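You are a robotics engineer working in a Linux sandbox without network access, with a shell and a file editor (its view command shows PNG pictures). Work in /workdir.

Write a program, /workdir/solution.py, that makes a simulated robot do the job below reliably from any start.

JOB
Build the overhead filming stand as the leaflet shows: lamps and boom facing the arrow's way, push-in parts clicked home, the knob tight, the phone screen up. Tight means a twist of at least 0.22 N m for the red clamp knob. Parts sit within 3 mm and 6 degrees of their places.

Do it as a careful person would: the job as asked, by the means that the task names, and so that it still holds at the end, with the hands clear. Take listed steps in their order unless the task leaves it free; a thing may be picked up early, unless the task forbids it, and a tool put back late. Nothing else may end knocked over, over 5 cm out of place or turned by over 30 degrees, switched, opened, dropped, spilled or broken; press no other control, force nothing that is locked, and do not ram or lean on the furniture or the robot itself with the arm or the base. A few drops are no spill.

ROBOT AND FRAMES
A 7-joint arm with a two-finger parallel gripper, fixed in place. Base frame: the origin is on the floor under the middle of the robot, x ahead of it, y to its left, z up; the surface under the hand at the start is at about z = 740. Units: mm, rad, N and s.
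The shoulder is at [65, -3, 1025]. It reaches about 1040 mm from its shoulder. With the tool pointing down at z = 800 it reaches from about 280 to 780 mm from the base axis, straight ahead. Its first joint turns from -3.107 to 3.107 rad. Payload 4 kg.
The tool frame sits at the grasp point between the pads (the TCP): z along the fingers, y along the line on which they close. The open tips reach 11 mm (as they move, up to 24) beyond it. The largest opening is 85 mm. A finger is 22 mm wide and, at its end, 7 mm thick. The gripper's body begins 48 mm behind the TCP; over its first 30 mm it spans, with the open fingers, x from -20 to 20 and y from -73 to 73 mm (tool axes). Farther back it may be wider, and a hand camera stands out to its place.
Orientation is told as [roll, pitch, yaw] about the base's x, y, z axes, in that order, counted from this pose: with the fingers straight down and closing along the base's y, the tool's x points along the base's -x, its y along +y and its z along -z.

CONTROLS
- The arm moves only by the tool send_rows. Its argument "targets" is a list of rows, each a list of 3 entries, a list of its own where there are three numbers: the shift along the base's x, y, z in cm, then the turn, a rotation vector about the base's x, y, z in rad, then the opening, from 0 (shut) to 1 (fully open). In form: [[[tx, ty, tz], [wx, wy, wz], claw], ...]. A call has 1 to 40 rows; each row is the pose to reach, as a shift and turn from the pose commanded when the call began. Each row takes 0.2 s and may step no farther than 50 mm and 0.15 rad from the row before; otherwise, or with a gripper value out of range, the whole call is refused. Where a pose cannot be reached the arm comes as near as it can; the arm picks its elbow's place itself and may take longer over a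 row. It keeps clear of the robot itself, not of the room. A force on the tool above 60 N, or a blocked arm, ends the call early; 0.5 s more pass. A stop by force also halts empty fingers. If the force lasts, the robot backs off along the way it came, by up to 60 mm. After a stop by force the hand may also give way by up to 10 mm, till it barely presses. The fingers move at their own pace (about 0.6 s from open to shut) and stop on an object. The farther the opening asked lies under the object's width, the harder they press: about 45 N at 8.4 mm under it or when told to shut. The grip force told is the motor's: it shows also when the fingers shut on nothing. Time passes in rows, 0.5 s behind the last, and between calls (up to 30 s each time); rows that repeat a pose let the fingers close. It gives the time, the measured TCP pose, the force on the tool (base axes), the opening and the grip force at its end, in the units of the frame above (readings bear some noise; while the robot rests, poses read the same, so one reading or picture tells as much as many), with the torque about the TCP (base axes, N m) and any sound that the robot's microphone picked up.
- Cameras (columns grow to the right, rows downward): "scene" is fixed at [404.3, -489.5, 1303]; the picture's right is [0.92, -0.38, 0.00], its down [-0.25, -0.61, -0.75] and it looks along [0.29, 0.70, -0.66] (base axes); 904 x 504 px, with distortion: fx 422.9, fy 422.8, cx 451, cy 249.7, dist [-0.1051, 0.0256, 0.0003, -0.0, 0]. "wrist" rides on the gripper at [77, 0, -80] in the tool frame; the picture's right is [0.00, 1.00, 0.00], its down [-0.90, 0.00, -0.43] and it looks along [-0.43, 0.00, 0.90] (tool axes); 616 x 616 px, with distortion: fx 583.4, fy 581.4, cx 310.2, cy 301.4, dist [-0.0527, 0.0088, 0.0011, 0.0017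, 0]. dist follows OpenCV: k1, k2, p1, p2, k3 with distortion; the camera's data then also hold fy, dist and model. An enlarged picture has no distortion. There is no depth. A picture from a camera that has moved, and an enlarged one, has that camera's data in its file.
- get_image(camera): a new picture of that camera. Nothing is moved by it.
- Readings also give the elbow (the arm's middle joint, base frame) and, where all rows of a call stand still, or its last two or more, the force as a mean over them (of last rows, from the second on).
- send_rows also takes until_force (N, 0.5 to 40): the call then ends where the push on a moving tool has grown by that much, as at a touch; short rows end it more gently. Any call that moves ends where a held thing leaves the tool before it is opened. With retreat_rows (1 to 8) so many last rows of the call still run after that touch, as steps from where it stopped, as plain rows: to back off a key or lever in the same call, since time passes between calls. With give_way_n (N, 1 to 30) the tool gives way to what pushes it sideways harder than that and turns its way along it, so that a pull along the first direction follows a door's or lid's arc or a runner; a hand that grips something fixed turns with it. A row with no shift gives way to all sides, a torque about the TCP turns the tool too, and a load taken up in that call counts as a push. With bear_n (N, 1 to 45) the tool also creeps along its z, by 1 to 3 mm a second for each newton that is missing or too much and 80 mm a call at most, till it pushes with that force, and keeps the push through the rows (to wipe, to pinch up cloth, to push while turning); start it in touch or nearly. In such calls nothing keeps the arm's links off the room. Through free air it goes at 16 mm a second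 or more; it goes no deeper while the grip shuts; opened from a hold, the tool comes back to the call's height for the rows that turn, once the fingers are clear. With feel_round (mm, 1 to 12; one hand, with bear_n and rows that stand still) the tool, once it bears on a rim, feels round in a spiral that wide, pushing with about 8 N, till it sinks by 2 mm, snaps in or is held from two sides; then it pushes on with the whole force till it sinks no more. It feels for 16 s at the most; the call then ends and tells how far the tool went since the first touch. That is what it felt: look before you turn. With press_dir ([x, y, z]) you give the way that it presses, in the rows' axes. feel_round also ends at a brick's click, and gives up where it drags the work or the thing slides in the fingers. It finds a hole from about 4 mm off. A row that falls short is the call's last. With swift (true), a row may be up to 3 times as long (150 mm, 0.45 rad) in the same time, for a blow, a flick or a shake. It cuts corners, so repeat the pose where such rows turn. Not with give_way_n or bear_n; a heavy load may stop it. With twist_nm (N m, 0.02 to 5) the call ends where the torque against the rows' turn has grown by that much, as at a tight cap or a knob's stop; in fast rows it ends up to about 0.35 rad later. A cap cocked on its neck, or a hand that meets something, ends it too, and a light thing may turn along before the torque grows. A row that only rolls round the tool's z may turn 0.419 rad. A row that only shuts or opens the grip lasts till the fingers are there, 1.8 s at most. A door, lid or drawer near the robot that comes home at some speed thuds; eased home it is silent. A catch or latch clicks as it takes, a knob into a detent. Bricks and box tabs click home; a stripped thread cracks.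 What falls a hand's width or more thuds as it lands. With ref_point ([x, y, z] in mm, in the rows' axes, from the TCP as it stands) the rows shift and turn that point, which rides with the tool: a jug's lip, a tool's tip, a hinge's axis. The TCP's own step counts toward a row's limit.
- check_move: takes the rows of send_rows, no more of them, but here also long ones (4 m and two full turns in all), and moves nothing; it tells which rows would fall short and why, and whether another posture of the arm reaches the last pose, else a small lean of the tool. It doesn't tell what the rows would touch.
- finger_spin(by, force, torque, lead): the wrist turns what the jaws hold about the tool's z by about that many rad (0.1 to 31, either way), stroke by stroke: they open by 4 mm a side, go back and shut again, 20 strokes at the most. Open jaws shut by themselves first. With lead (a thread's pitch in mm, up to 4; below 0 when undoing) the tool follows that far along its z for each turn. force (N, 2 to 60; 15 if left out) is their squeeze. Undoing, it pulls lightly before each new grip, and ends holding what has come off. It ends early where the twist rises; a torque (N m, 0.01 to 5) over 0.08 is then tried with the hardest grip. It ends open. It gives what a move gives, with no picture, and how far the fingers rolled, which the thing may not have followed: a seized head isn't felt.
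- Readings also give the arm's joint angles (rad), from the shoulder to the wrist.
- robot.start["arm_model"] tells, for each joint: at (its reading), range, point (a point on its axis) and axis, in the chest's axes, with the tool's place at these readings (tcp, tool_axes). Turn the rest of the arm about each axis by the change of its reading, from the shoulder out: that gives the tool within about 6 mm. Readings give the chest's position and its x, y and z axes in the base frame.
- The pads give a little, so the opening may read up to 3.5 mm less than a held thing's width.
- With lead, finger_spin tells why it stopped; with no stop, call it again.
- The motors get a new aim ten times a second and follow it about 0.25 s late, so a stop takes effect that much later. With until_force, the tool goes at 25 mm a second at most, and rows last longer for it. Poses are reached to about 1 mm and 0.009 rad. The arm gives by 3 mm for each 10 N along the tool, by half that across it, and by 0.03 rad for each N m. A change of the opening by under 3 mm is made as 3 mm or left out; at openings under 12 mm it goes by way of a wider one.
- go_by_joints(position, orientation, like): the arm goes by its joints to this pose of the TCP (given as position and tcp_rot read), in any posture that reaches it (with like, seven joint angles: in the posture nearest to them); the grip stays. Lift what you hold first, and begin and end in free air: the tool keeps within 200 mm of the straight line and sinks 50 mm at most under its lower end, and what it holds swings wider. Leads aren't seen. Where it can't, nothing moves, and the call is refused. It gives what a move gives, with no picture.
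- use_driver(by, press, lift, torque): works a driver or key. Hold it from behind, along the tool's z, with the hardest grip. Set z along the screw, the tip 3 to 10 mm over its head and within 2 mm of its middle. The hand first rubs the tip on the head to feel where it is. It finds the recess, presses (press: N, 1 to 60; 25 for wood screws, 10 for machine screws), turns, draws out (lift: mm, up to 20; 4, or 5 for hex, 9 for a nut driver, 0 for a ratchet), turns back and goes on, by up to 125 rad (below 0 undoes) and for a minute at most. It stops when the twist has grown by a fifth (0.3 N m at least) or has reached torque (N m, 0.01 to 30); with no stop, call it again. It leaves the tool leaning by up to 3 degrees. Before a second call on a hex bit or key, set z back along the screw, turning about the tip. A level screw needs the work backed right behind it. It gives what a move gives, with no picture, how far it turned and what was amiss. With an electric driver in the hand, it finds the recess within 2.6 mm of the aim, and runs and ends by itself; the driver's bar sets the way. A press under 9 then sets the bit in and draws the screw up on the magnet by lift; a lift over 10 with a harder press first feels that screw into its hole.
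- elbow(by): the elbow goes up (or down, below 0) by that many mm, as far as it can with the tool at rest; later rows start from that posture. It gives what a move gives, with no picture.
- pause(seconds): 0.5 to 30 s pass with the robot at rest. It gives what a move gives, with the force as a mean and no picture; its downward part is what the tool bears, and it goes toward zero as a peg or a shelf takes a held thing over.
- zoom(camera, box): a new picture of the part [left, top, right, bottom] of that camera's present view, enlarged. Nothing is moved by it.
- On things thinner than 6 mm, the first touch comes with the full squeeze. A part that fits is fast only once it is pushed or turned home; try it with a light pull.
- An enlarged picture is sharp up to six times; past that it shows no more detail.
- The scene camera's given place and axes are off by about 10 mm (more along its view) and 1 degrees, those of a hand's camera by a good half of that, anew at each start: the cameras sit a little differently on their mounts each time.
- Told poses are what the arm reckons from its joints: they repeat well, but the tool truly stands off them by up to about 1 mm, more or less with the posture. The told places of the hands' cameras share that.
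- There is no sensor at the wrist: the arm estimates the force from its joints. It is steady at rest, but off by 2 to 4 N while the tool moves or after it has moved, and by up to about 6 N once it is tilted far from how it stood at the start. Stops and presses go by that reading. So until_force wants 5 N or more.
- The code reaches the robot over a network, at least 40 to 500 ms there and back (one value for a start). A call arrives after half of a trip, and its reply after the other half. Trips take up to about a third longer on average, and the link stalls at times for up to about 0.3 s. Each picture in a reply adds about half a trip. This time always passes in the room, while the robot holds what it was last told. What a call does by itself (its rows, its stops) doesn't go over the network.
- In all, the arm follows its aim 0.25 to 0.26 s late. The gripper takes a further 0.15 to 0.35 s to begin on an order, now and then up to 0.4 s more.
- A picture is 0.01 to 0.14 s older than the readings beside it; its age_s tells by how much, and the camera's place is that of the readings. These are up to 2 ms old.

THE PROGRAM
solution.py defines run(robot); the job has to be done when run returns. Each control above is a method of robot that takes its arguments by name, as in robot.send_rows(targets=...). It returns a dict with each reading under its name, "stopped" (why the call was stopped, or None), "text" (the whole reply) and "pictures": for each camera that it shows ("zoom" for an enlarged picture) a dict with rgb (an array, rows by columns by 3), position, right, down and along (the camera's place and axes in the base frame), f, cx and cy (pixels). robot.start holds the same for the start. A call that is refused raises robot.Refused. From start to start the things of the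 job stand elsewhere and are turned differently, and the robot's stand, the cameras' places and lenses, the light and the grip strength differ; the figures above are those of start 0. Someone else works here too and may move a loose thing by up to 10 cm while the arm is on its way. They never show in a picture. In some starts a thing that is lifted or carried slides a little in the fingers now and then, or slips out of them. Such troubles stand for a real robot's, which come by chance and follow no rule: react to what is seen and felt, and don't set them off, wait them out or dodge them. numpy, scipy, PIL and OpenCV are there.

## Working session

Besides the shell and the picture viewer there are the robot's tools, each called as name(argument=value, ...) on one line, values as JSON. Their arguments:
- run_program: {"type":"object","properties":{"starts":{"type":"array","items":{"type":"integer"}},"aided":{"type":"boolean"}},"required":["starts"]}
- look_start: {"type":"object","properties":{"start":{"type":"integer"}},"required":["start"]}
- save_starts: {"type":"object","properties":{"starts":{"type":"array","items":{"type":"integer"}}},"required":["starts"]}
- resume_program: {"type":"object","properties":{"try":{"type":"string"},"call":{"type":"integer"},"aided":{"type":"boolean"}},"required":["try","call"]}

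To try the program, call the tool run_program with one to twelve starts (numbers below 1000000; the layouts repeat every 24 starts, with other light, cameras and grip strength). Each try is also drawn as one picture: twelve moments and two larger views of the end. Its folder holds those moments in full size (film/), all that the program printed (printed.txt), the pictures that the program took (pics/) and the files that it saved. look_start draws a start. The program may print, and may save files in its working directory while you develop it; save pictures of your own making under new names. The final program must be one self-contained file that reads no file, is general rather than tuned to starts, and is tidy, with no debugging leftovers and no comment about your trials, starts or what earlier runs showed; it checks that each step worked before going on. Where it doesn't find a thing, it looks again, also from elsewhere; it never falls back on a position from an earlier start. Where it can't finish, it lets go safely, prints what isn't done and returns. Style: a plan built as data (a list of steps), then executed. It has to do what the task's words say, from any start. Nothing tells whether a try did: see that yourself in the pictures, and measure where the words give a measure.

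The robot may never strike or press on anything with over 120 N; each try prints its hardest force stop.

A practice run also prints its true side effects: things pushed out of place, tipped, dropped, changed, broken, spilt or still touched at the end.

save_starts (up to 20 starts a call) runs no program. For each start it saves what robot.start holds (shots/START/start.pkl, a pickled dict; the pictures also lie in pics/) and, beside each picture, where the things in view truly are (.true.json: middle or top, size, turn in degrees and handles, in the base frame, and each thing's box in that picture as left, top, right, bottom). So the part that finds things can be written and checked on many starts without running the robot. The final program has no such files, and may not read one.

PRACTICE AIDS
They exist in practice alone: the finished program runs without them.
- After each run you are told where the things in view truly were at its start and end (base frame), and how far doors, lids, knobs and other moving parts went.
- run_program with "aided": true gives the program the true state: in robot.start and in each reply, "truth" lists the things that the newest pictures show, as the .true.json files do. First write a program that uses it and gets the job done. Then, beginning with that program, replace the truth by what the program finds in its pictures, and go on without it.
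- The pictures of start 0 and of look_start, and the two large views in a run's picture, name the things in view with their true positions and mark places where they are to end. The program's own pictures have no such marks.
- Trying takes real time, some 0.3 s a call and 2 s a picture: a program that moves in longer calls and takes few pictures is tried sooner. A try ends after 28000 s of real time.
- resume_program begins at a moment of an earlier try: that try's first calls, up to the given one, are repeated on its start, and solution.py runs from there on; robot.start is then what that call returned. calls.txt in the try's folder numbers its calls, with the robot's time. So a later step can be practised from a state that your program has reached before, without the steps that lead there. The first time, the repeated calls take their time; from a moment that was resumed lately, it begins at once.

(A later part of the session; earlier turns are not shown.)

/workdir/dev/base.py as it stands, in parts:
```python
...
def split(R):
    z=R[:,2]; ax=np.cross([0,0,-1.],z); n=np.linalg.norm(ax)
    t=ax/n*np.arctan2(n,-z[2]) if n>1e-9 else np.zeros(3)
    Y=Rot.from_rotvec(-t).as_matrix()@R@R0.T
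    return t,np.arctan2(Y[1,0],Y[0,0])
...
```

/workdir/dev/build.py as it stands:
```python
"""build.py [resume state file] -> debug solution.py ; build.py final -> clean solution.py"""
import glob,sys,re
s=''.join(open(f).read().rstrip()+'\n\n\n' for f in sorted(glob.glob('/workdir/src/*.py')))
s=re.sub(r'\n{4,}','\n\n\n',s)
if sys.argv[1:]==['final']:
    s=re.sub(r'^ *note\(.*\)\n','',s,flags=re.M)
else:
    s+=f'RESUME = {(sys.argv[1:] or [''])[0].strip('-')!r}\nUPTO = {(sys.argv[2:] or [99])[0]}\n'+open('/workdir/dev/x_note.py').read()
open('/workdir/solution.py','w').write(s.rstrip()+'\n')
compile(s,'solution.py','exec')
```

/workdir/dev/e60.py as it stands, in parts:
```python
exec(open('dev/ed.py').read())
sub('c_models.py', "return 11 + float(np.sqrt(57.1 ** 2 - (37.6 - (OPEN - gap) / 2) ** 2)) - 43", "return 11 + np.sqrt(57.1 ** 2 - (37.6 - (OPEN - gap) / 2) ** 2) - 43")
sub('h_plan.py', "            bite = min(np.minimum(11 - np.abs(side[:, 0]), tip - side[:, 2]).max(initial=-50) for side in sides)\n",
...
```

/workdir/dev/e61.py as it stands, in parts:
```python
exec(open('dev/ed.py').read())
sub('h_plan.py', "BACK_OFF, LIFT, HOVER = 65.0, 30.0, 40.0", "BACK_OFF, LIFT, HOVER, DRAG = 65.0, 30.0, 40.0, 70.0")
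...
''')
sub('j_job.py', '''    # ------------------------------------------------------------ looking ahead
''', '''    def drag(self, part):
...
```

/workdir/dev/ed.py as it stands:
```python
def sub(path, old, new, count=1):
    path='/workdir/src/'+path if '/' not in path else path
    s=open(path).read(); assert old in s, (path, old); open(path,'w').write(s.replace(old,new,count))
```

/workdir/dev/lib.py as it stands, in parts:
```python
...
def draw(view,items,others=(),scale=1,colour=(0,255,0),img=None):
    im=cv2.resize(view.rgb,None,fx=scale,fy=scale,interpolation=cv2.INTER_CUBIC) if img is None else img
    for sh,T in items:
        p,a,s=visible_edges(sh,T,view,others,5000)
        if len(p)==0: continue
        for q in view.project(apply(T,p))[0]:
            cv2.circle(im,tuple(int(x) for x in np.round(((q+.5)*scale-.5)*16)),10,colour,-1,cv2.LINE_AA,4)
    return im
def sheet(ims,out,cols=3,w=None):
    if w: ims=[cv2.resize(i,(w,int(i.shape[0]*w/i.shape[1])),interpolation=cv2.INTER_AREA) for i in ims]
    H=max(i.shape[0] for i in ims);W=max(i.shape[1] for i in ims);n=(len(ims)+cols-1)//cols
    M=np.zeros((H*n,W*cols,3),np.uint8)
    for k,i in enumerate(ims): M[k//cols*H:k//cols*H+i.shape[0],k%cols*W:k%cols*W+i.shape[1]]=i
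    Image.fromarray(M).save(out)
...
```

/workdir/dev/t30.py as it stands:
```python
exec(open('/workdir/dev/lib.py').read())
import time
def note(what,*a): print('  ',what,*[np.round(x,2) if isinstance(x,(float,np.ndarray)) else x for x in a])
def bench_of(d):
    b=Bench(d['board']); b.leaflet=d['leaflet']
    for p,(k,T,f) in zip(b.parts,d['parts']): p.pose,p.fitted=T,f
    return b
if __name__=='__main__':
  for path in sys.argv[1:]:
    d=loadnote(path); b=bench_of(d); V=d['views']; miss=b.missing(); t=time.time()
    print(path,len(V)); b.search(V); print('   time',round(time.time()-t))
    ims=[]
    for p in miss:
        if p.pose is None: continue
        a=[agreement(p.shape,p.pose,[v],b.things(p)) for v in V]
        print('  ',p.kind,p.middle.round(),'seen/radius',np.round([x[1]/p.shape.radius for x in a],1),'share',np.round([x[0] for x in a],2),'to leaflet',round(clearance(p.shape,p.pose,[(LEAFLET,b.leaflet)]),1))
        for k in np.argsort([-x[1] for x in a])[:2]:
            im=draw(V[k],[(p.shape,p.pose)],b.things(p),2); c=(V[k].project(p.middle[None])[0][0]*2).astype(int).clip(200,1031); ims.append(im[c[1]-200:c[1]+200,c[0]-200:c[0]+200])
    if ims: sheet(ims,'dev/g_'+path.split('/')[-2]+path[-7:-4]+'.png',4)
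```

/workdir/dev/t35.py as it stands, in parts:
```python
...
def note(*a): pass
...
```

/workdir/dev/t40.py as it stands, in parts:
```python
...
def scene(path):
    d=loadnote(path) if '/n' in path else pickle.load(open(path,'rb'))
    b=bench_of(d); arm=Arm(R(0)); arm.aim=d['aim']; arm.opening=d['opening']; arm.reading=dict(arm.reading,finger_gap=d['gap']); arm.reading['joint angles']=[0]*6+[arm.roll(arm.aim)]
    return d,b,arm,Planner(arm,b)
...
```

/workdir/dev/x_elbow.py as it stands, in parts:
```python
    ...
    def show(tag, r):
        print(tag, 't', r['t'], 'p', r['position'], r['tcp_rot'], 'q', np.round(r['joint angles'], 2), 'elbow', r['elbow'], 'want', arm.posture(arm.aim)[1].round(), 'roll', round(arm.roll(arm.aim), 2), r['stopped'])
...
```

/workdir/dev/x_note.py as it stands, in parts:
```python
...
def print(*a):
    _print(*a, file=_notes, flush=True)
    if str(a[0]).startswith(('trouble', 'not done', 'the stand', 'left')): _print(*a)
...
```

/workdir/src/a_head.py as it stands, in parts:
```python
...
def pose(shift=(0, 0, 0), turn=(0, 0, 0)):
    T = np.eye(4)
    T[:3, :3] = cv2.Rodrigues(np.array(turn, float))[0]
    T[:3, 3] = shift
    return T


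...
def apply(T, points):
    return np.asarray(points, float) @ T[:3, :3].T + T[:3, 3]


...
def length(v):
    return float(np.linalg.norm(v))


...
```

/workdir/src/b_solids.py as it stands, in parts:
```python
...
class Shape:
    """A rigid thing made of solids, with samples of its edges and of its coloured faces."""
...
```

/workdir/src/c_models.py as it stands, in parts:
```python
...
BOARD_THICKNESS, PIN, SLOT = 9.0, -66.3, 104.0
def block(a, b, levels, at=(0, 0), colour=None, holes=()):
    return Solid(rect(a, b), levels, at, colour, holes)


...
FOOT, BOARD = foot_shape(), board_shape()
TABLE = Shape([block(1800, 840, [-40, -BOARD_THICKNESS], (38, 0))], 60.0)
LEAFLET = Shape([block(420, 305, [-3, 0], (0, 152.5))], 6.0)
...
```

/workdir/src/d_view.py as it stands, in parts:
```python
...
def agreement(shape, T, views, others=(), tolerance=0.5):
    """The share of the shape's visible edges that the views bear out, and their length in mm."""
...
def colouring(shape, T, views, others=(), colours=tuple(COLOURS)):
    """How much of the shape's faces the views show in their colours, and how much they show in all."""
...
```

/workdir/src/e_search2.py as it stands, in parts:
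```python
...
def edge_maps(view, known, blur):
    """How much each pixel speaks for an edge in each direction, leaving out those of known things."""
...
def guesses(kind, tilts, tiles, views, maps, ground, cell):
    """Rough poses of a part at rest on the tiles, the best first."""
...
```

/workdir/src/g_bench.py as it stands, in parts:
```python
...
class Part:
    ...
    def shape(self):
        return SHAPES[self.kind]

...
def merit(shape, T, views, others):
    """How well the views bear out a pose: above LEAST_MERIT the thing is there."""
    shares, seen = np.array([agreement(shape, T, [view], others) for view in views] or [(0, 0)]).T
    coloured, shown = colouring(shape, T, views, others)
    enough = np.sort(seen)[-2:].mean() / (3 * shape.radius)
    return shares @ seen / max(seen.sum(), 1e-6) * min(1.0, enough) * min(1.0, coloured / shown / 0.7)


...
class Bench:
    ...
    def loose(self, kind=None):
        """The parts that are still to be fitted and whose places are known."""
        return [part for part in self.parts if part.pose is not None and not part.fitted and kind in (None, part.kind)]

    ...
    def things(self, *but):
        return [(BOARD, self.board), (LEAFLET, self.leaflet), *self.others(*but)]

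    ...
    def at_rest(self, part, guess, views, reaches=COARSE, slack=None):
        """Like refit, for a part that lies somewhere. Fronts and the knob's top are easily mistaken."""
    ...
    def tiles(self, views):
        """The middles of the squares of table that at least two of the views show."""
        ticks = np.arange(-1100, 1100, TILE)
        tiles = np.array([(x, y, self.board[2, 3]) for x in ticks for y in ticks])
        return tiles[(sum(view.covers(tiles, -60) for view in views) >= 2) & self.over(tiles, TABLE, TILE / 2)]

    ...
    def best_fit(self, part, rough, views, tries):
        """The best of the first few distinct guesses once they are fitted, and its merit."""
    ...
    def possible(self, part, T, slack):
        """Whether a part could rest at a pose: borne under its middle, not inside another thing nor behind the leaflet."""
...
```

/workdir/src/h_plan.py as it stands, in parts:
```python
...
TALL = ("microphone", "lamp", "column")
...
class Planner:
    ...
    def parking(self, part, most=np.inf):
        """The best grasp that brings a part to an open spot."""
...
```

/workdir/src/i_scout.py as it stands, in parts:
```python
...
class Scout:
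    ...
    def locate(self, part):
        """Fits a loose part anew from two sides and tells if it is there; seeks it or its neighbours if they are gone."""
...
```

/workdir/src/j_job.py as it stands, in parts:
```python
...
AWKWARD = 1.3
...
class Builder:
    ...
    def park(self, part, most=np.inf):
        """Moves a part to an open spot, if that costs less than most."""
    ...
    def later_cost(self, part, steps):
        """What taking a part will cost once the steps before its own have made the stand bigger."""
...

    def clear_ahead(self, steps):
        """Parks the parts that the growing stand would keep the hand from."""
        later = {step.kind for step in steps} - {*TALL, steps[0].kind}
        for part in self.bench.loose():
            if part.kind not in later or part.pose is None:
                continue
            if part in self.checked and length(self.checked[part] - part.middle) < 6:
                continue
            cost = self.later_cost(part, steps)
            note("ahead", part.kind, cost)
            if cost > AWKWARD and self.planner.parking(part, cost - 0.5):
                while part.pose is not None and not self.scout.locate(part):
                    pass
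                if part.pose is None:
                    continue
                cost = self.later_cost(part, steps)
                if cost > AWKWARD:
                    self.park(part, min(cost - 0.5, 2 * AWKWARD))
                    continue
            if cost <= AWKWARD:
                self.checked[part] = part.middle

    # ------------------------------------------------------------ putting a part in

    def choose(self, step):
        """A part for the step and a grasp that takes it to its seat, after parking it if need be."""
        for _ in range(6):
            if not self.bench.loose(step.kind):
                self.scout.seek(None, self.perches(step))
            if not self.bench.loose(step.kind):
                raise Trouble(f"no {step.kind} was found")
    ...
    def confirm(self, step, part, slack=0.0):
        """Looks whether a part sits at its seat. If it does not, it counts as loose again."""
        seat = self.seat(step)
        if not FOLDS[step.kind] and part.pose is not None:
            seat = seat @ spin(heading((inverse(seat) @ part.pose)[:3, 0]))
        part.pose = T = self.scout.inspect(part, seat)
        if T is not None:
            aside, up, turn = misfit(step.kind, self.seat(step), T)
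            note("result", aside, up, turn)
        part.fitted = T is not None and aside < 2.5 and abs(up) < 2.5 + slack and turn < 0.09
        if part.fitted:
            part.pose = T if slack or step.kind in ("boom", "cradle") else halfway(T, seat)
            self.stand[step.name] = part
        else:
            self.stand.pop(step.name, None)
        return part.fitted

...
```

```bash
cd /workdir; python3 - <<'EOF'
exec(open('dev/ed.py').read())
sub('j_job.py','''        part.fitted = T is not None and aside < 2.5 and abs(up) < 2.5 + slack and turn < 0.09
''','''        guided = step.kind != "phone"
        part.fitted = T is not None and aside < 2.5 + guided and abs(up) < 2.5 + slack + (step.finish == "press") and turn < 0.09
''')
EOF
grep -B8 -A26 "^trouble" runs/033_start88/notes.txt | cut -c1-190;  grep -B6 -A14 "^trouble: the weight" runs/033_start89/notes.txt | cut -c1-190; grep STEP runs/033_start91/notes.txt
```

```text
  [80] inspect weight m 0.80 d [ 0.74 -0.51 -1.45] [-0.3  0.2 -1.3] at [575.28 201.96 936.02] rpy [  0.4  -0.1 -91.4]
  [81] stand boom m 0.82 d [ 0.07 -0.27 -0.42] [-0.2  0.1 -0. ] at [575.   135.77 902.03] rpy [  0.5   0.1 -90.3]
  result 0.2 -0.11 0.0
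STEP 8 cradle after call 393 t 869.1 wall 1425 cpu 83 {'send_rows': 922, 'get_image': 121, 'zoom': 61, 'elbow': 10}
  [82] locate cradle m 0.60 d [-0.38 -0.16 -1.17] [ 0.   0.  -0.1] at [555.39 -78.65 750.71] rpy [-0.  0. 90.]
  grasp cost 0.01 w 40 skew 0.00 open 60 grip [-0.   -0.   31.57] rpy [ 0. -0. 90.]
  [83] before grasp cradle m 0.75 d [ 0.95 -0.62  1.07] [-0.1 -0.1 -0. ] at [556.34 -79.28 751.78] rpy [  0.1  -0.2 -90. ]
      > 404 t 896.8 {} F [-0.9, -1.3, -0.8] Mz -0.03 gap 20.7 p [555.1, -79.6, 937.1] stopped in row 5: the held thing left the tool; the commanded pose is now the measured one
trouble: the cradle slipped
  why 
  [84] inspect cradle m 0.02 d [0. 0. 0.] [0. 0. 0.] at [575.05  32.34 914.5 ] rpy [  1.2  -0.4 -90.9]
  [85] inspect cradle m 0.00 d [0. 0. 0.] [0. 0. 0.] at [574.19  30.69 908.59] rpy [ -2.3   0.5 -91.3]
  [86] stand boom m 0.79 d [0.1  0.63 0.2 ] [-0.2 -0.5 -0.2] at [575.1  136.41 902.22] rpy [  0.9  -0.1 -90.5]
  [87] search for ['cradle'] in 4 views
  found cradle 1 0.51 [ 570.73 -113.86  763.01]
  seek crad [ 571 -114  763] t0; phon [ 556 -184  763] t0
  [88] locate cradle m 0.62 d [-0.03 -0.1  -0.94] [ 0.9  0.1 -0. ] at [ 570.69 -113.96  750.32] rpy [ 0.2 -0.9 86.6]
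  grasp cost 4.35 w 67 skew 0.00 open 85.0 grip [-0.   48.01 30.92] rpy [ 0. -0. 90.]
  park cradle None
  [89] before grasp cradle m 0.78 d [ 0.48 -0.2   0.88] [ 0.8 -0.3  0. ] at [ 571.17 -114.16  751.2 ] rpy [  0.    1.7 -93.4]
  [90] in hand cradle m 0.73 d [ 0.38 -0.2  -0.61] [-0.1  0.   0. ] at [573.77  -2.14 961.62] rpy [  0.9  -0.  -90.4]
  [91] host boom m 0.64 d [ 0.42 -0.18  0.21] [-0.  0. -0.] at [575.52 136.22 902.44] rpy [  0.9  -0.2 -90.5]
  [92] in hand cradle m 0.72 d [-0.04 -0.02 -0.11] [-0.1  0.2 -0. ] at [574.83  32.26 926.61] rpy [  0.7  -0.1 -90.4]
  [93] host boom m 0.50 d [ 0.15 -0.15  0.13] [-0.   0.   0.1] at [575.67 136.07 902.57] rpy [  0.9  -0.2 -90.4]
  lowered 2.51
  [94] in hand cradle m 0.72 d [-0.   -0.    0.03] [-0.  -0.   0.1] at [574.98  32.23 912.93] rpy [  0.8  -0.1 -90.3]
  [95] host boom m 0.50 d [-0.05 -0.02  0.18] [-0.   0.   0.1] at [575.62 136.05 902.75] rpy [  0.9  -0.2 -90.3]
  misfit 0.17 1.89 0.0
      > 456 t 1047.1 {'bear_n': 13} F [-1.1, -3.3, 13.3] Mz 0.21 gap 0.0 p [573.8, 32.1, 951.9] 
  pressed 13 -3.2 4 0
      > 457 t 1050.4 {'bear_n': 17} F [-1.7, -4.3, 16.4] Mz 0.21 gap 0.0 p [573.8, 32.2, 951.8] 
  pressed 17 -3.3 4 0
      > 458 t 1053.6 {'bear_n': 21} F [-2.3, -4.3, 20.1] Mz 0.2 gap 0.0 p [573.7, 31.9, 950.8] heard: snap
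  pressed 21 -4.3 5 0
  [96] inspect cradle m 0.64 d [-0.33  0.5  -2.52] [-0.2  0.6 -0.3] at [574.09  32.63 910.7 ] rpy [  0.1  -0.3 -90.6]
STEP 6 lower weight after call 359 t 783.2 wall 1315 cpu 85 {'send_rows': 862, 'get_image': 112, 'zoom': 49, 'elbow': 2}
  [63] locate weight m 0.84 d [ 0.23 -0.07 -0.33] [0.  0.  3.7] at [512.76 197.36 750.35] rpy [  0.   -0.  -23.3]
  [64] locate weight m 0.80 d [-0.21  0.03 -0.46] [ -0.   -0.  -36.9] at [444.07 218.25 741.6 ] rpy [  0.   -0.  -21.7]
  grasp cost 0.00 w 38 skew 0.00 open 58 grip [-0.    0.   25.83] rpy [ 0. -0.  0.]
  [65] before grasp weight m 0.89 d [ 0.09 -0.65  0.36] [-0.1 -0.3  0. ] at [512.85 196.71 750.71] rpy [  0.3  -0.1 -83.3]
      > 372 t 811.9 {} F [-0.8, 0.9, -0.9] Mz 0.17 gap 0.0 p [512.4, 197.3, 806.4] stopped in row 3: the held thing left the tool; the commanded pose is now the measured one
trouble: the weight slipped
  why 
  [66] inspect weight m 0.05 d [0. 0. 0.] [0. 0. 0.] at [573.98 100.8  927.3 ] rpy [ -0.    0.2 -91. ]
  [67] inspect weight m 0.07 d [0. 0. 0.] [0. 0. 0.] at [575.7  102.11 927.82] rpy [ -0.   -0.2 -90.3]
  [68] stand boom m 0.84 d [ 0.58 -0.3  -0.38] [-0.1 -0.6 -0.1] at [575.29  34.76 902.97] rpy [  0.6  -0.  -90.6]
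  [69] search for ['weight'] in 4 views
  found weight 1 0.84 [511.2  197.73 757.62]
  seek crad [ 570 -125  763] t2; phon [ 555 -285  763] t0; weig [511 198 758] t0; weig [444 218 749] t0
  [70] locate weight m 0.83 d [ 0.27 -0.06 -0.65] [-0.  -0.   3.3] at [511.47 197.67 749.97] rpy [  0.   -0.  -22.2]
  [71] locate weight m 0.80 d [ 0.31 -0.33 -0.25] [-0.  -0.   3.4] at [444.38 217.92 741.36] rpy [  0.   -0.  -18.3]
  grasp cost 0.01 w 38 skew 0.00 open 58 grip [-0.    0.   25.83] rpy [ 0. -0.  0.]
  [72] before grasp weight m 0.88 d [-0.04 -0.47  0.42] [-0.1 -0.4  0. ] at [511.43 197.2  750.39] rpy [  0.3  -0.2 -82.2]
  [73] in hand weight m 0.95 d [-0.44 -0.17  0.57] [0.3 0.4 0.1] at [592.82 131.4  997.52] rpy [  0.3   0.2 -90.8]
  [74] host boom m 0.56 d [-0.41 -0.28  0.24] [ 0.   0.  -0.1] at [574.88  34.48 903.21] rpy [  0.6  -0.  -90.7]
  [75] in hand weight m 0.92 d [-0.09  0.02  0.09] [-0.   0.1  0.1] at [575.26 101.04 961.05] rpy [  0.4   0.2 -90.7]
STEP 0 microphone after call 32 t 64.3 wall 328 cpu 52 {'elbow': 2, 'send_rows': 34, 'get_image': 22, 'zoom': 11}
STEP 1 left lamp after call 64 t 164.7 wall 616 cpu 189 {'elbow': 2, 'send_rows': 121, 'get_image': 36, 'zoom': 19}
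STEP 2 right lamp after call 107 t 306.1 wall 903 cpu 306 {'elbow': 2, 'send_rows': 260, 'get_image': 53, 'zoom': 26}
STEP 3 column after call 143 t 423.9 wall 1166 cpu 450 {'elbow': 2, 'send_rows': 357, 'get_image': 65, 'zoom': 34}
STEP 4 boom after call 175 t 525.2 wall 1405 cpu 586 {'elbow': 2, 'send_rows': 441, 'get_image': 78, 'zoom': 40}
STEP 5 knob after call 200 t 620.6 wall 1658 cpu 729 {'elbow': 2, 'send_rows': 510, 'get_image': 86, 'zoom': 46}
STEP 6 lower weight after call 327 t 963.8 wall 2313 cpu 852 {'elbow': 5, 'send_rows': 1023, 'get_image': 94, 'zoom': 53}
STEP 7 upper weight after call 354 t 1054.0 wall 2517 cpu 975 {'elbow': 5, 'send_rows': 1086, 'get_image': 107, 'zoom': 59}
STEP 8 cradle after call 377 t 1134.6 wall 2721 cpu 1100 {'elbow': 5, 'send_rows': 1149, 'get_image': 116, 'zoom': 65}
STEP 9 phone after call 414 t 1263.0 wall 3010 cpu 1234 {'elbow': 5, 'send_rows': 1287, 'get_image': 128, 'zoom': 71}
```

```bash
cd /workdir; grep -E "ahead|STEP|grasp cost|park" runs/033_start91/notes.txt | cut -c1-130; grep -c ahead runs/033_start*/notes.txt; for s in 85 86 87 88 89 90 91 92 93 94 95 96; do grep "STEP 9" runs/033_start$s/notes.txt | cut -c1-70; grep -h "grasp cost" runs/033_start$s/notes.txt | awk '{printf "%s ",$3}'; echo; done
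```

```text
STEP 0 microphone after call 32 t 64.3 wall 328 cpu 52 {'elbow': 2, 'send_rows': 34, 'get_image': 22, 'zoom': 11}
  ahead cradle 0.73
  ahead boom 1.28
  ahead phone inf
  ahead knob 0.0
  ahead weight 0.0
  ahead weight 0.01
  grasp cost 0.01 w 24 skew 0.00 open 44 grip [ 2.53  0.68 84.42] rpy [   0.   -10.3 -165. ]
STEP 1 left lamp after call 64 t 164.7 wall 616 cpu 189 {'elbow': 2, 'send_rows': 121, 'get_image': 36, 'zoom': 19}
  ahead phone inf
  grasp cost 0.31 w 22.4 skew 0.00 open 42.4 grip [-0.   -2.64 92.51] rpy [  0.  -10.3  90. ]
STEP 2 right lamp after call 107 t 306.1 wall 903 cpu 306 {'elbow': 2, 'send_rows': 260, 'get_image': 53, 'zoom': 26}
  ahead phone inf
  grasp cost 0.11 w 36 skew 0.00 open 56 grip [ 3.62 -0.   91.09] rpy [  0.  -15.5 180. ]
STEP 3 column after call 143 t 423.9 wall 1166 cpu 450 {'elbow': 2, 'send_rows': 357, 'get_image': 65, 'zoom': 34}
  ahead phone inf
  grasp cost 0.01 w 34 skew 0.00 open 54 grip [  2.11  -0.   148.61] rpy [  0.  -10.3 180. ]
STEP 4 boom after call 175 t 525.2 wall 1405 cpu 586 {'elbow': 2, 'send_rows': 441, 'get_image': 78, 'zoom': 40}
  ahead phone inf
  grasp cost 1.46 w 32 skew 0.00 open 52 grip [-1.53  0.   29.94] rpy [  0.    5.2 180. ]
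STEP 5 knob after call 200 t 620.6 wall 1658 cpu 729 {'elbow': 2, 'send_rows': 510, 'get_image': 86, 'zoom': 46}
  ahead phone inf
  grasp cost 0.00 w 40.6 skew 0.00 open 60.6 grip [-0.   -0.   26.48] rpy [ 0.  0. 45.]
STEP 6 lower weight after call 327 t 963.8 wall 2313 cpu 852 {'elbow': 5, 'send_rows': 1023, 'get_image': 94, 'zoom': 53}
  ahead phone inf
  grasp cost 0.01 w 38 skew 0.00 open 58 grip [-0.    0.   25.83] rpy [ 0. -0.  0.]
STEP 7 upper weight after call 354 t 1054.0 wall 2517 cpu 975 {'elbow': 5, 'send_rows': 1086, 'get_image': 107, 'zoom': 59}
  ahead phone inf
  grasp cost 0.01 w 38 skew 0.00 open 58 grip [-0.    0.   25.83] rpy [ 0. -0.  0.]
STEP 8 cradle after call 377 t 1134.6 wall 2721 cpu 1100 {'elbow': 5, 'send_rows': 1149, 'get_image': 116, 'zoom': 65}
  ahead phone inf
  grasp cost 0.75 w 67 skew 0.00 open 85.0 grip [ 0.   48.   26.92] rpy [  0.  -0. -90.]
STEP 9 phone after call 414 t 1263.0 wall 3010 cpu 1234 {'elbow': 5, 'send_rows': 1287, 'get_image': 128, 'zoom': 71}
  grasp cost 0.00 w 58 skew 0.00 open 78 grip [ 0.    0.   17.26] rpy [  0.  -0. -90.]
runs/033_start85/notes.txt:7
runs/033_start86/notes.txt:6
runs/033_start87/notes.txt:7
runs/033_start88/notes.txt:7
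runs/033_start89/notes.txt:6
runs/033_start90/notes.txt:7
runs/033_start91/notes.txt:14
runs/033_start92/notes.txt:7
runs/033_start93/notes.txt:6
runs/033_start94/notes.txt:6
runs/033_start95/notes.txt:7
runs/033_start96/notes.txt:6
STEP 9 phone after call 463 t 923.5 wall 1483 cpu 89 {'send_rows': 100
0.01 0.01 0.31 0.01 0.77 0.00 0.00 0.01 0.00 0.02 0.00 
STEP 9 phone after call 405 t 880.9 wall 1508 cpu 88 {'send_rows': 992
0.01 0.59 0.03 0.01 0.00 0.00 0.01 0.04 0.03 0.00 
STEP 9 phone after call 430 t 840.8 wall 1429 cpu 86 {'send_rows': 936
0.01 0.18 0.12 0.22 0.01 0.00 0.00 0.00 0.02 0.00 
STEP 9 phone after call 465 t 1067.3 wall 1677 cpu 122 {'send_rows': 1
0.21 0.06 0.20 0.01 0.03 0.00 0.01 0.01 0.01 4.35 0.00 
STEP 9 phone after call 500 t 1126.5 wall 1731 cpu 138 {'send_rows': 1
0.01 0.59 0.27 0.16 0.00 0.00 0.00 0.00 0.01 0.01 0.02 0.00 
STEP 9 phone after call 431 t 966.3 wall 1549 cpu 83 {'send_rows': 104
0.01 0.07 0.10 0.01 0.00 0.00 0.01 0.01 0.01 0.00 
STEP 9 phone after call 414 t 1263.0 wall 3010 cpu 1234 {'elbow': 5, '
0.01 0.31 0.11 0.01 1.46 0.00 0.01 0.01 0.75 0.00 
STEP 9 phone after call 441 t 853.0 wall 1500 cpu 87 {'send_rows': 101
0.01 0.23 0.02 0.01 0.08 0.00 0.01 0.00 0.02 0.01 
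STEP 9 phone after call 412 t 804.0 wall 1438 cpu 84 {'go_by_joints': 
0.01 0.01 0.03 0.01 0.00 0.00 0.01 0.01 0.73 0.00 
STEP 9 phone after call 398 t 866.1 wall 1513 cpu 85 {'send_rows': 101
0.01 0.05 0.02 0.01 0.00 0.02 0.01 0.01 0.73 0.00 
STEP 9 phone after call 466 t 1055.7 wall 1654 cpu 87 {'send_rows': 11
0.01 0.21 0.30 0.01 0.00 0.00 0.01 0.01 0.17 0.00 
STEP 9 phone after call 451 t 919.8 wall 1553 cpu 150 {'send_rows': 98
0.18 0.32 1.31 0.01 0.30 0.00 0.01 0.10 0.16 0.00 
```

```bash
cd /workdir; grep -E "phone" runs/033_start91/notes.txt | grep -v ahead | cut -c1-330; grep -h "found phone" runs/033_*/notes.txt; python3 - <<'EOF'
exec(open('/workdir/dev/t40.py').read().split("if __name__=='__main__':\n    d,b")[0])
d,b,arm,pl=scene('runs/033_start91/state0.pkl')
for p in b.parts: print(p.kind, show(p.pose))
EOF
```

```text
  [1] search for ['cradle', 'boom', 'phone', 'knob', 'weight', 'weight', 'lamp', 'lamp', 'column', 'microphone'] in 9 views
  found phone 1 0.6 [ 696.07 -154.84  744.81]
  found microphone 1 0.6 [733.47 137.85 782.84]
STEP 0 microphone after call 32 t 64.3 wall 328 cpu 52 {'elbow': 2, 'send_rows': 34, 'get_image': 22, 'zoom': 11}
  [2] locate microphone m 0.62 d [ 0.36 -0.14 -1.02] [ 0.  -0.  74.3] at [733.83 137.71 739.81] rpy [ 0.  -0.  97.2]
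  [3] before grasp microphone m 0.70 d [ 0.03  0.05 -0.12] [ 0.1  0.1 -0. ] at [733.87 137.76 739.69] rpy [ -0.1   0.1 -82.8]
  [4] in hand microphone m 0.66 d [-0.42 -0.12 -0.36] [0.1 0.8 0.2] at [531.47  83.37 815.04] rpy [ -0.7   0.4 -89.6]
  [6] in hand microphone m 0.67 d [-0.05  0.04 -0.08] [0.1 0.1 0.1] at [532.46  83.01 778.97] rpy [ -0.2   0.3 -90. ]
  [8] in hand microphone m 0.69 d [-0.27  0.2  -0.06] [0.2 0.2 0.1] at [532.04  83.26 762.41] rpy [ -0.2   0.  -89.9]
  [10] inspect microphone m 0.65 d [-0.82 -0.1  -0.26] [0.3 0.  2. ] at [531.29  83.39 762.17] rpy [ -0.2   0.3 -87.9]
STEP 9 phone after call 414 t 1263.0 wall 3010 cpu 1234 {'elbow': 5, 'send_rows': 1287, 'get_image': 128, 'zoom': 71}
  [89] locate phone m 0.36 d [-0.13 11.56  1.04] [4.6 0.9 2.2] at [ 696.   -143.62  741.67] rpy [  -0.    0. -180.]
  [90] search for ['phone'] in 4 views
  found phone 1 0.63 [ 555.11 -284.94  762.67]
  [91] locate phone m 0.72 d [ 0.07 -0.3  -0.09] [-0.  0. -0.] at [ 555.18 -285.24  758.38] rpy [ -0.  -0. -90.]
  [92] before grasp phone m 0.86 d [0.31 0.08 1.11] [-0.  0.  0.] at [ 555.49 -285.16  759.5 ] rpy [ -0.  -0. -90.]
  [93] in hand phone m 0.80 d [ 0.14 -0.13 -0.17] [-0.   0.4 -0. ] at [ 574.55 -103.75  974.39] rpy [ -0.3  -0.1 -90.1]
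  [95] in hand phone m 0.79 d [ 0.05 -0.    0.01] [-0.  -0.2  0. ] at [575.12 -68.9  939.56] rpy [  0.1  -0.4 -90.3]
  [97] in hand phone m 0.84 d [0.09 0.01 0.04] [ 0.2 -0.1  0. ] at [575.14 -69.4  928.59] rpy [  0.   -0.2 -90.2]
  [99] inspect phone m 0.76 d [-0.67 -0.08 -0.76] [ 0.3  0.1 -0.5] at [574.94 -69.06 927.85] rpy [ -0.1  -0.  -90.8]
  found phone 1 0.77 [ 605.24 -334.99  762.88]
  found phone 1 0.68 [ 554.66 -334.37  762.94]
  found phone 1 0.75 [ 604.88 -334.67  762.67]
  found phone 1 0.73 [ 555.85 -183.54  763.44]
  found phone 1 0.74 [ 554.81 -284.54  763.43]
  found phone 1 0.75 [ 554.19 -283.74  763.76]
  found phone 1 0.6 [ 696.07 -154.84  744.81]
  found phone 1 0.63 [ 555.11 -284.94  762.67]
  found phone 1 0.66 [ 555.16 -335.59  758.35]
  found phone 1 0.72 [ 555.05 -285.51  762.81]
  found phone 1 0.75 [ 555.25 -384.49  762.71]
  found phone 1 0.72 [ 606.62 -233.73  763.83]
  found phone 1 0.77 [ 555.14 -234.35  763.23]
foot [574.7   43.11 750.21] rpy [ -0.06   0.05 -90.03]
cradle [ 534.73 -100.93  750.66] rpy [ 0.    0.05 94.77]
boom [ 682.59 -143.12  750.19] rpy [  0.08   0.05 -91.2 ]
phone [ 696.12 -155.17  740.63] rpy [  4.56   0.97 177.81]
knob [563.89 266.04 749.85] rpy [-0.   -0.    7.82]
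weight [509.98 196.03 749.47] rpy [ -0.    -0.01 -44.93]
weight [395.36 192.79 743.86] rpy [ -0.   -13.58 -53.49]
lamp [669.55 239.91 752.01] rpy [  0.03   0.   -90.58]
lamp [737.79 339.64 741.87] rpy [   0.      0.01 -130.36]
column [683.9   27.03 749.88] rpy [-0.03 -0.01 69.64]
microphone [733.48 137.86 740.84] rpy [ 0.   -0.   22.86]
```

```bash
cd /workdir; cat > dev/t55.py <<'EOF'
exec(open('/workdir/dev/t40.py').read().split("if __name__=='__main__':\n    d,b")[0])
d,b,arm,pl=scene('runs/033_start91/n001.pkl'); V=d['views']
d0,b0,_,_=scene('runs/033_start91/state0.pkl')
for k in (1,2): b.parts[k].pose=b0.parts[k].pose
p=b.parts[3]; T=b0.parts[3].pose
U=b.board@pose((328,-20,9))
ims=[]
for X in (T,b.at_rest(p,U,V)[0]):
    print(show(X),merit(p.shape,X,V,b.things(p)),[np.round(agreement(p.shape,X,[v],b.things(p)),2) for v in V],colouring(p.shape,X,V,b.things(p)))
    ims+=[draw(v,[(p.shape,X)],b.things(p)) for v in V if agreement(p.shape,X,[v],b.things(p))[1]>20][:3]
sheet(ims,'/tmp/s.png',3,480)
old=b.at_rest
def spy(*a,**k):
    r=old(*a,**k); print('  ',apply(r[0],p.shape.middle).round(),round(r[1],2)); return r
b.at_rest=spy
maps=[edge_maps(v,b.things(),5) for v in V]
rough=guesses('phone',[0],b.tiles(V),V,maps,b.ground,4)
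b.best_fit(p,rough,V,10)
EOF
OMP_NUM_THREADS=1 python3 dev/t55.py
```

```text
[ 696.12 -155.17  740.63] rpy [  4.56   0.97 177.81] 0.5934572523157188 [array([  0.57, 220.04]), array([  0.58, 216.11]), array([  0.61, 201.9 ]), array([0., 0.]), array([0., 0.]), array([0., 0.]), array([0., 0.]), array([0., 0.]), array([ 0.89, 20.81])] (np.float64(138.4728499370732), np.float64(185.219184110414))
[ 554.42 -284.83  758.55] rpy [ -0.71   1.36 -90.36] 0.6441956413037233 [array([  0.7 , 961.97]), array([  0.56, 762.92]), array([0., 0.]), array([0., 0.]), array([0., 0.]), array([0., 0.]), array([0., 0.]), array([  0.75, 164.51]), array([   0.63, 1003.89])] (np.float64(1289.9258494835185), np.float64(1380.2621912908687))
   [ 554. -283.  763.] 0.57
   [ 584. -284.  760.] 0.27
   [ 598. -282.  765.] 0.3
   [ 518. -319.  750.] 0.26
   [ 551. -351.  741.] 0.0
   [ 525. -286.  761.] 0.31
   [ 824. -197.  742.] 0.22
   [751. -90. 742.] 0.0
   [ 755. -143.  746.] 0.0
   [749. -74. 748.] 0.16
   [ 554. -283.  763.] 0.57
   [ 557. -283.  763.] 0.49
   [ 554. -282.  762.] 0.48
   [ 554. -285.  763.] 0.66
   [ 554. -285.  762.] 0.63
   [ 554. -285.  762.] 0.64
   [ 554. -285.  763.] 0.43
   [ 552. -285.  763.] 0.6
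   [ 555. -287.  761.] 0.38
   [ 554. -283.  763.] 0.56
   [ 554. -285.  763.] 0.65
   [ 554. -285.  763.] 0.65
   [ 554. -284.  763.] 0.49
   [ 554. -285.  763.] 0.65
   [ 554. -285.  763.] 0.65
```

View /tmp/s.png

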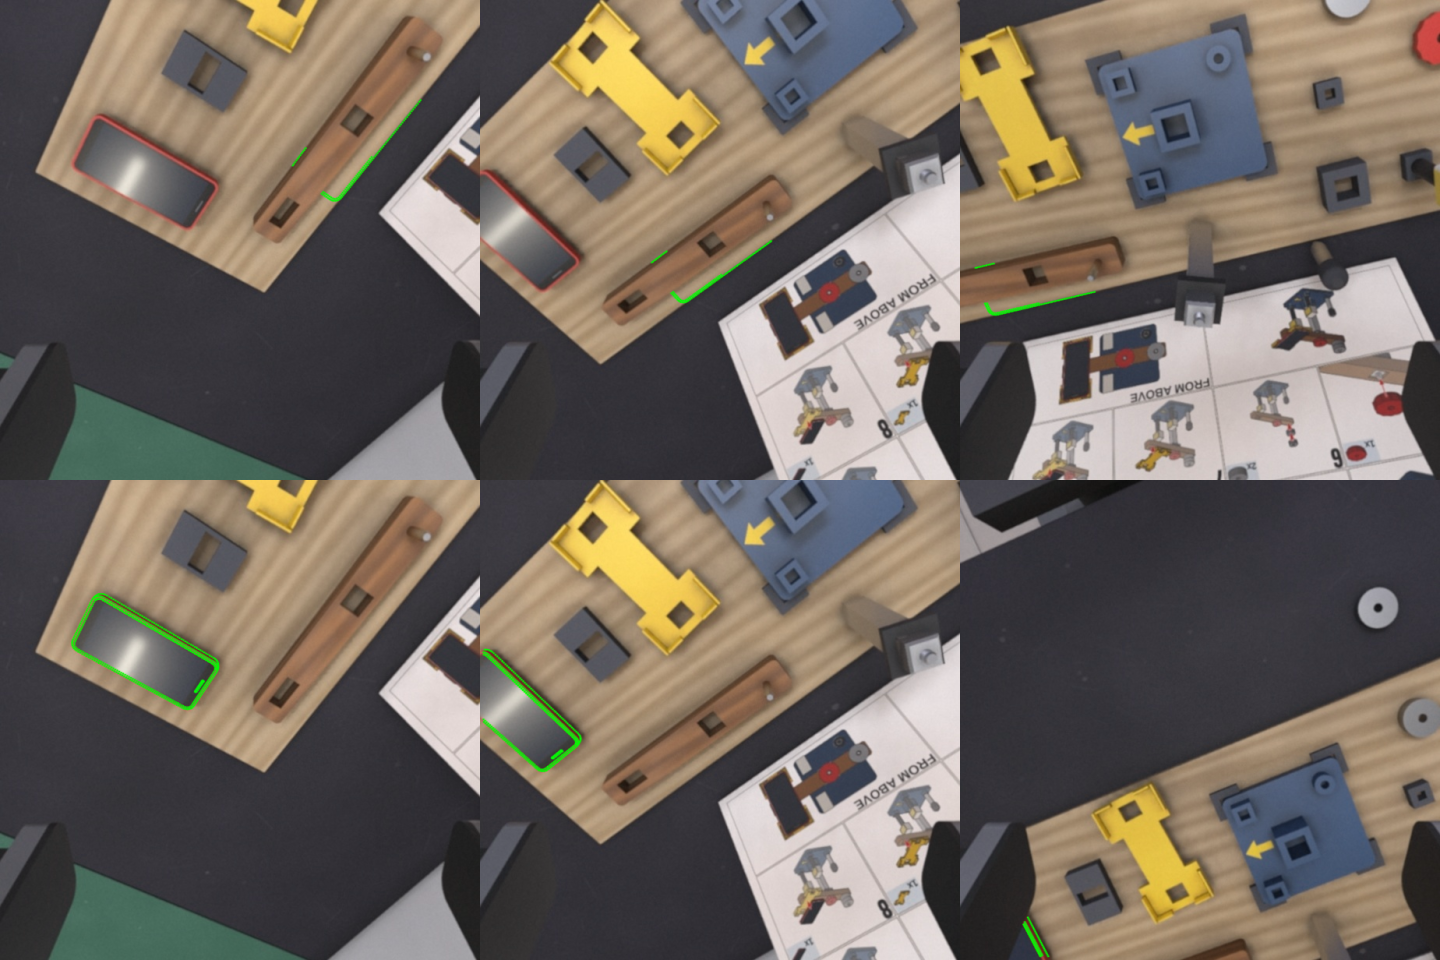

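```bash
cd /workdir; python3 - <<'EOF'
exec(open('dev/ed.py').read())
sub('c_models.py','''TABLE = Shape([block(1800, 840, [-40, -BOARD_THICKNESS], (38, 0))], 60.0)''','''TABLE = Shape([block(1800, 840, [-40, -BOARD_THICKNESS], (38, 0)), block(700, 260, [-40, 0], (38, 20))], 60.0)''')
s=open('src/j_job.py').read()
a=s.index("    def clear_ahead(self, steps):"); b=s.index("    # ------------------------------------------------------------ putting a part in")
s=s[:a]+'''    def clear_ahead(self, steps):
        """Parks the parts that the growing stand would keep the hand from."""
        later = {step.kind for step in steps} - {*TALL, steps[0].kind}
        for part in self.bench.loose():
            if part.kind not in later or part.pose is None or length(self.checked.get(part, np.inf) - part.middle) < 6:
                continue
            cost = self.later_cost(part, steps)
            note("ahead", part.kind, cost)
            if cost <= AWKWARD:
                self.checked[part] = part.middle
            elif cost == np.inf or self.planner.parking(part, min(cost - 0.5, 2 * AWKWARD)):
                if any(part.pose is not None and self.scout.locate(part) for _ in range(3)):
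                    cost = self.later_cost(part, steps)
                    if cost > AWKWARD:
                        self.park(part, min(cost - 0.5, 2 * AWKWARD))

'''+s[b:]
open('src/j_job.py','w').write(s)
EOF
OMP_NUM_THREADS=1 python3 - <<'EOF'
exec(open('/workdir/dev/t40.py').read().split("if __name__=='__main__':\n    d,b")[0])
d,b,arm,pl=scene('runs/033_start91/state0.pkl')
print([(p.kind,b.possible(p,p.pose,7)) for p in b.parts[1:]])
import glob
for f in sorted(glob.glob('runs/033_*/state0.pkl')):
    d,b,arm,pl=scene(f); print(f,[p.kind for p in b.parts[1:] if not b.possible(p,p.pose,7)])
EOF
```

```text
[('cradle', True), ('boom', True), ('phone', np.False_), ('knob', True), ('weight', True), ('weight', True), ('lamp', True), ('lamp', True), ('column', True), ('microphone', True)]
runs/033_start85/state0.pkl []
runs/033_start86/state0.pkl []
runs/033_start87/state0.pkl []
runs/033_start88/state0.pkl []
runs/033_start89/state0.pkl []
runs/033_start90/state0.pkl []
runs/033_start91/state0.pkl ['phone']
runs/033_start92/state0.pkl []
runs/033_start93/state0.pkl []
runs/033_start94/state0.pkl []
runs/033_start95/state0.pkl []
runs/033_start96/state0.pkl []
```

```bash
cd /workdir; python3 dev/build.py; rm -rf old/src_034; cp -r src old/src_034
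```

```text
(no output)
```

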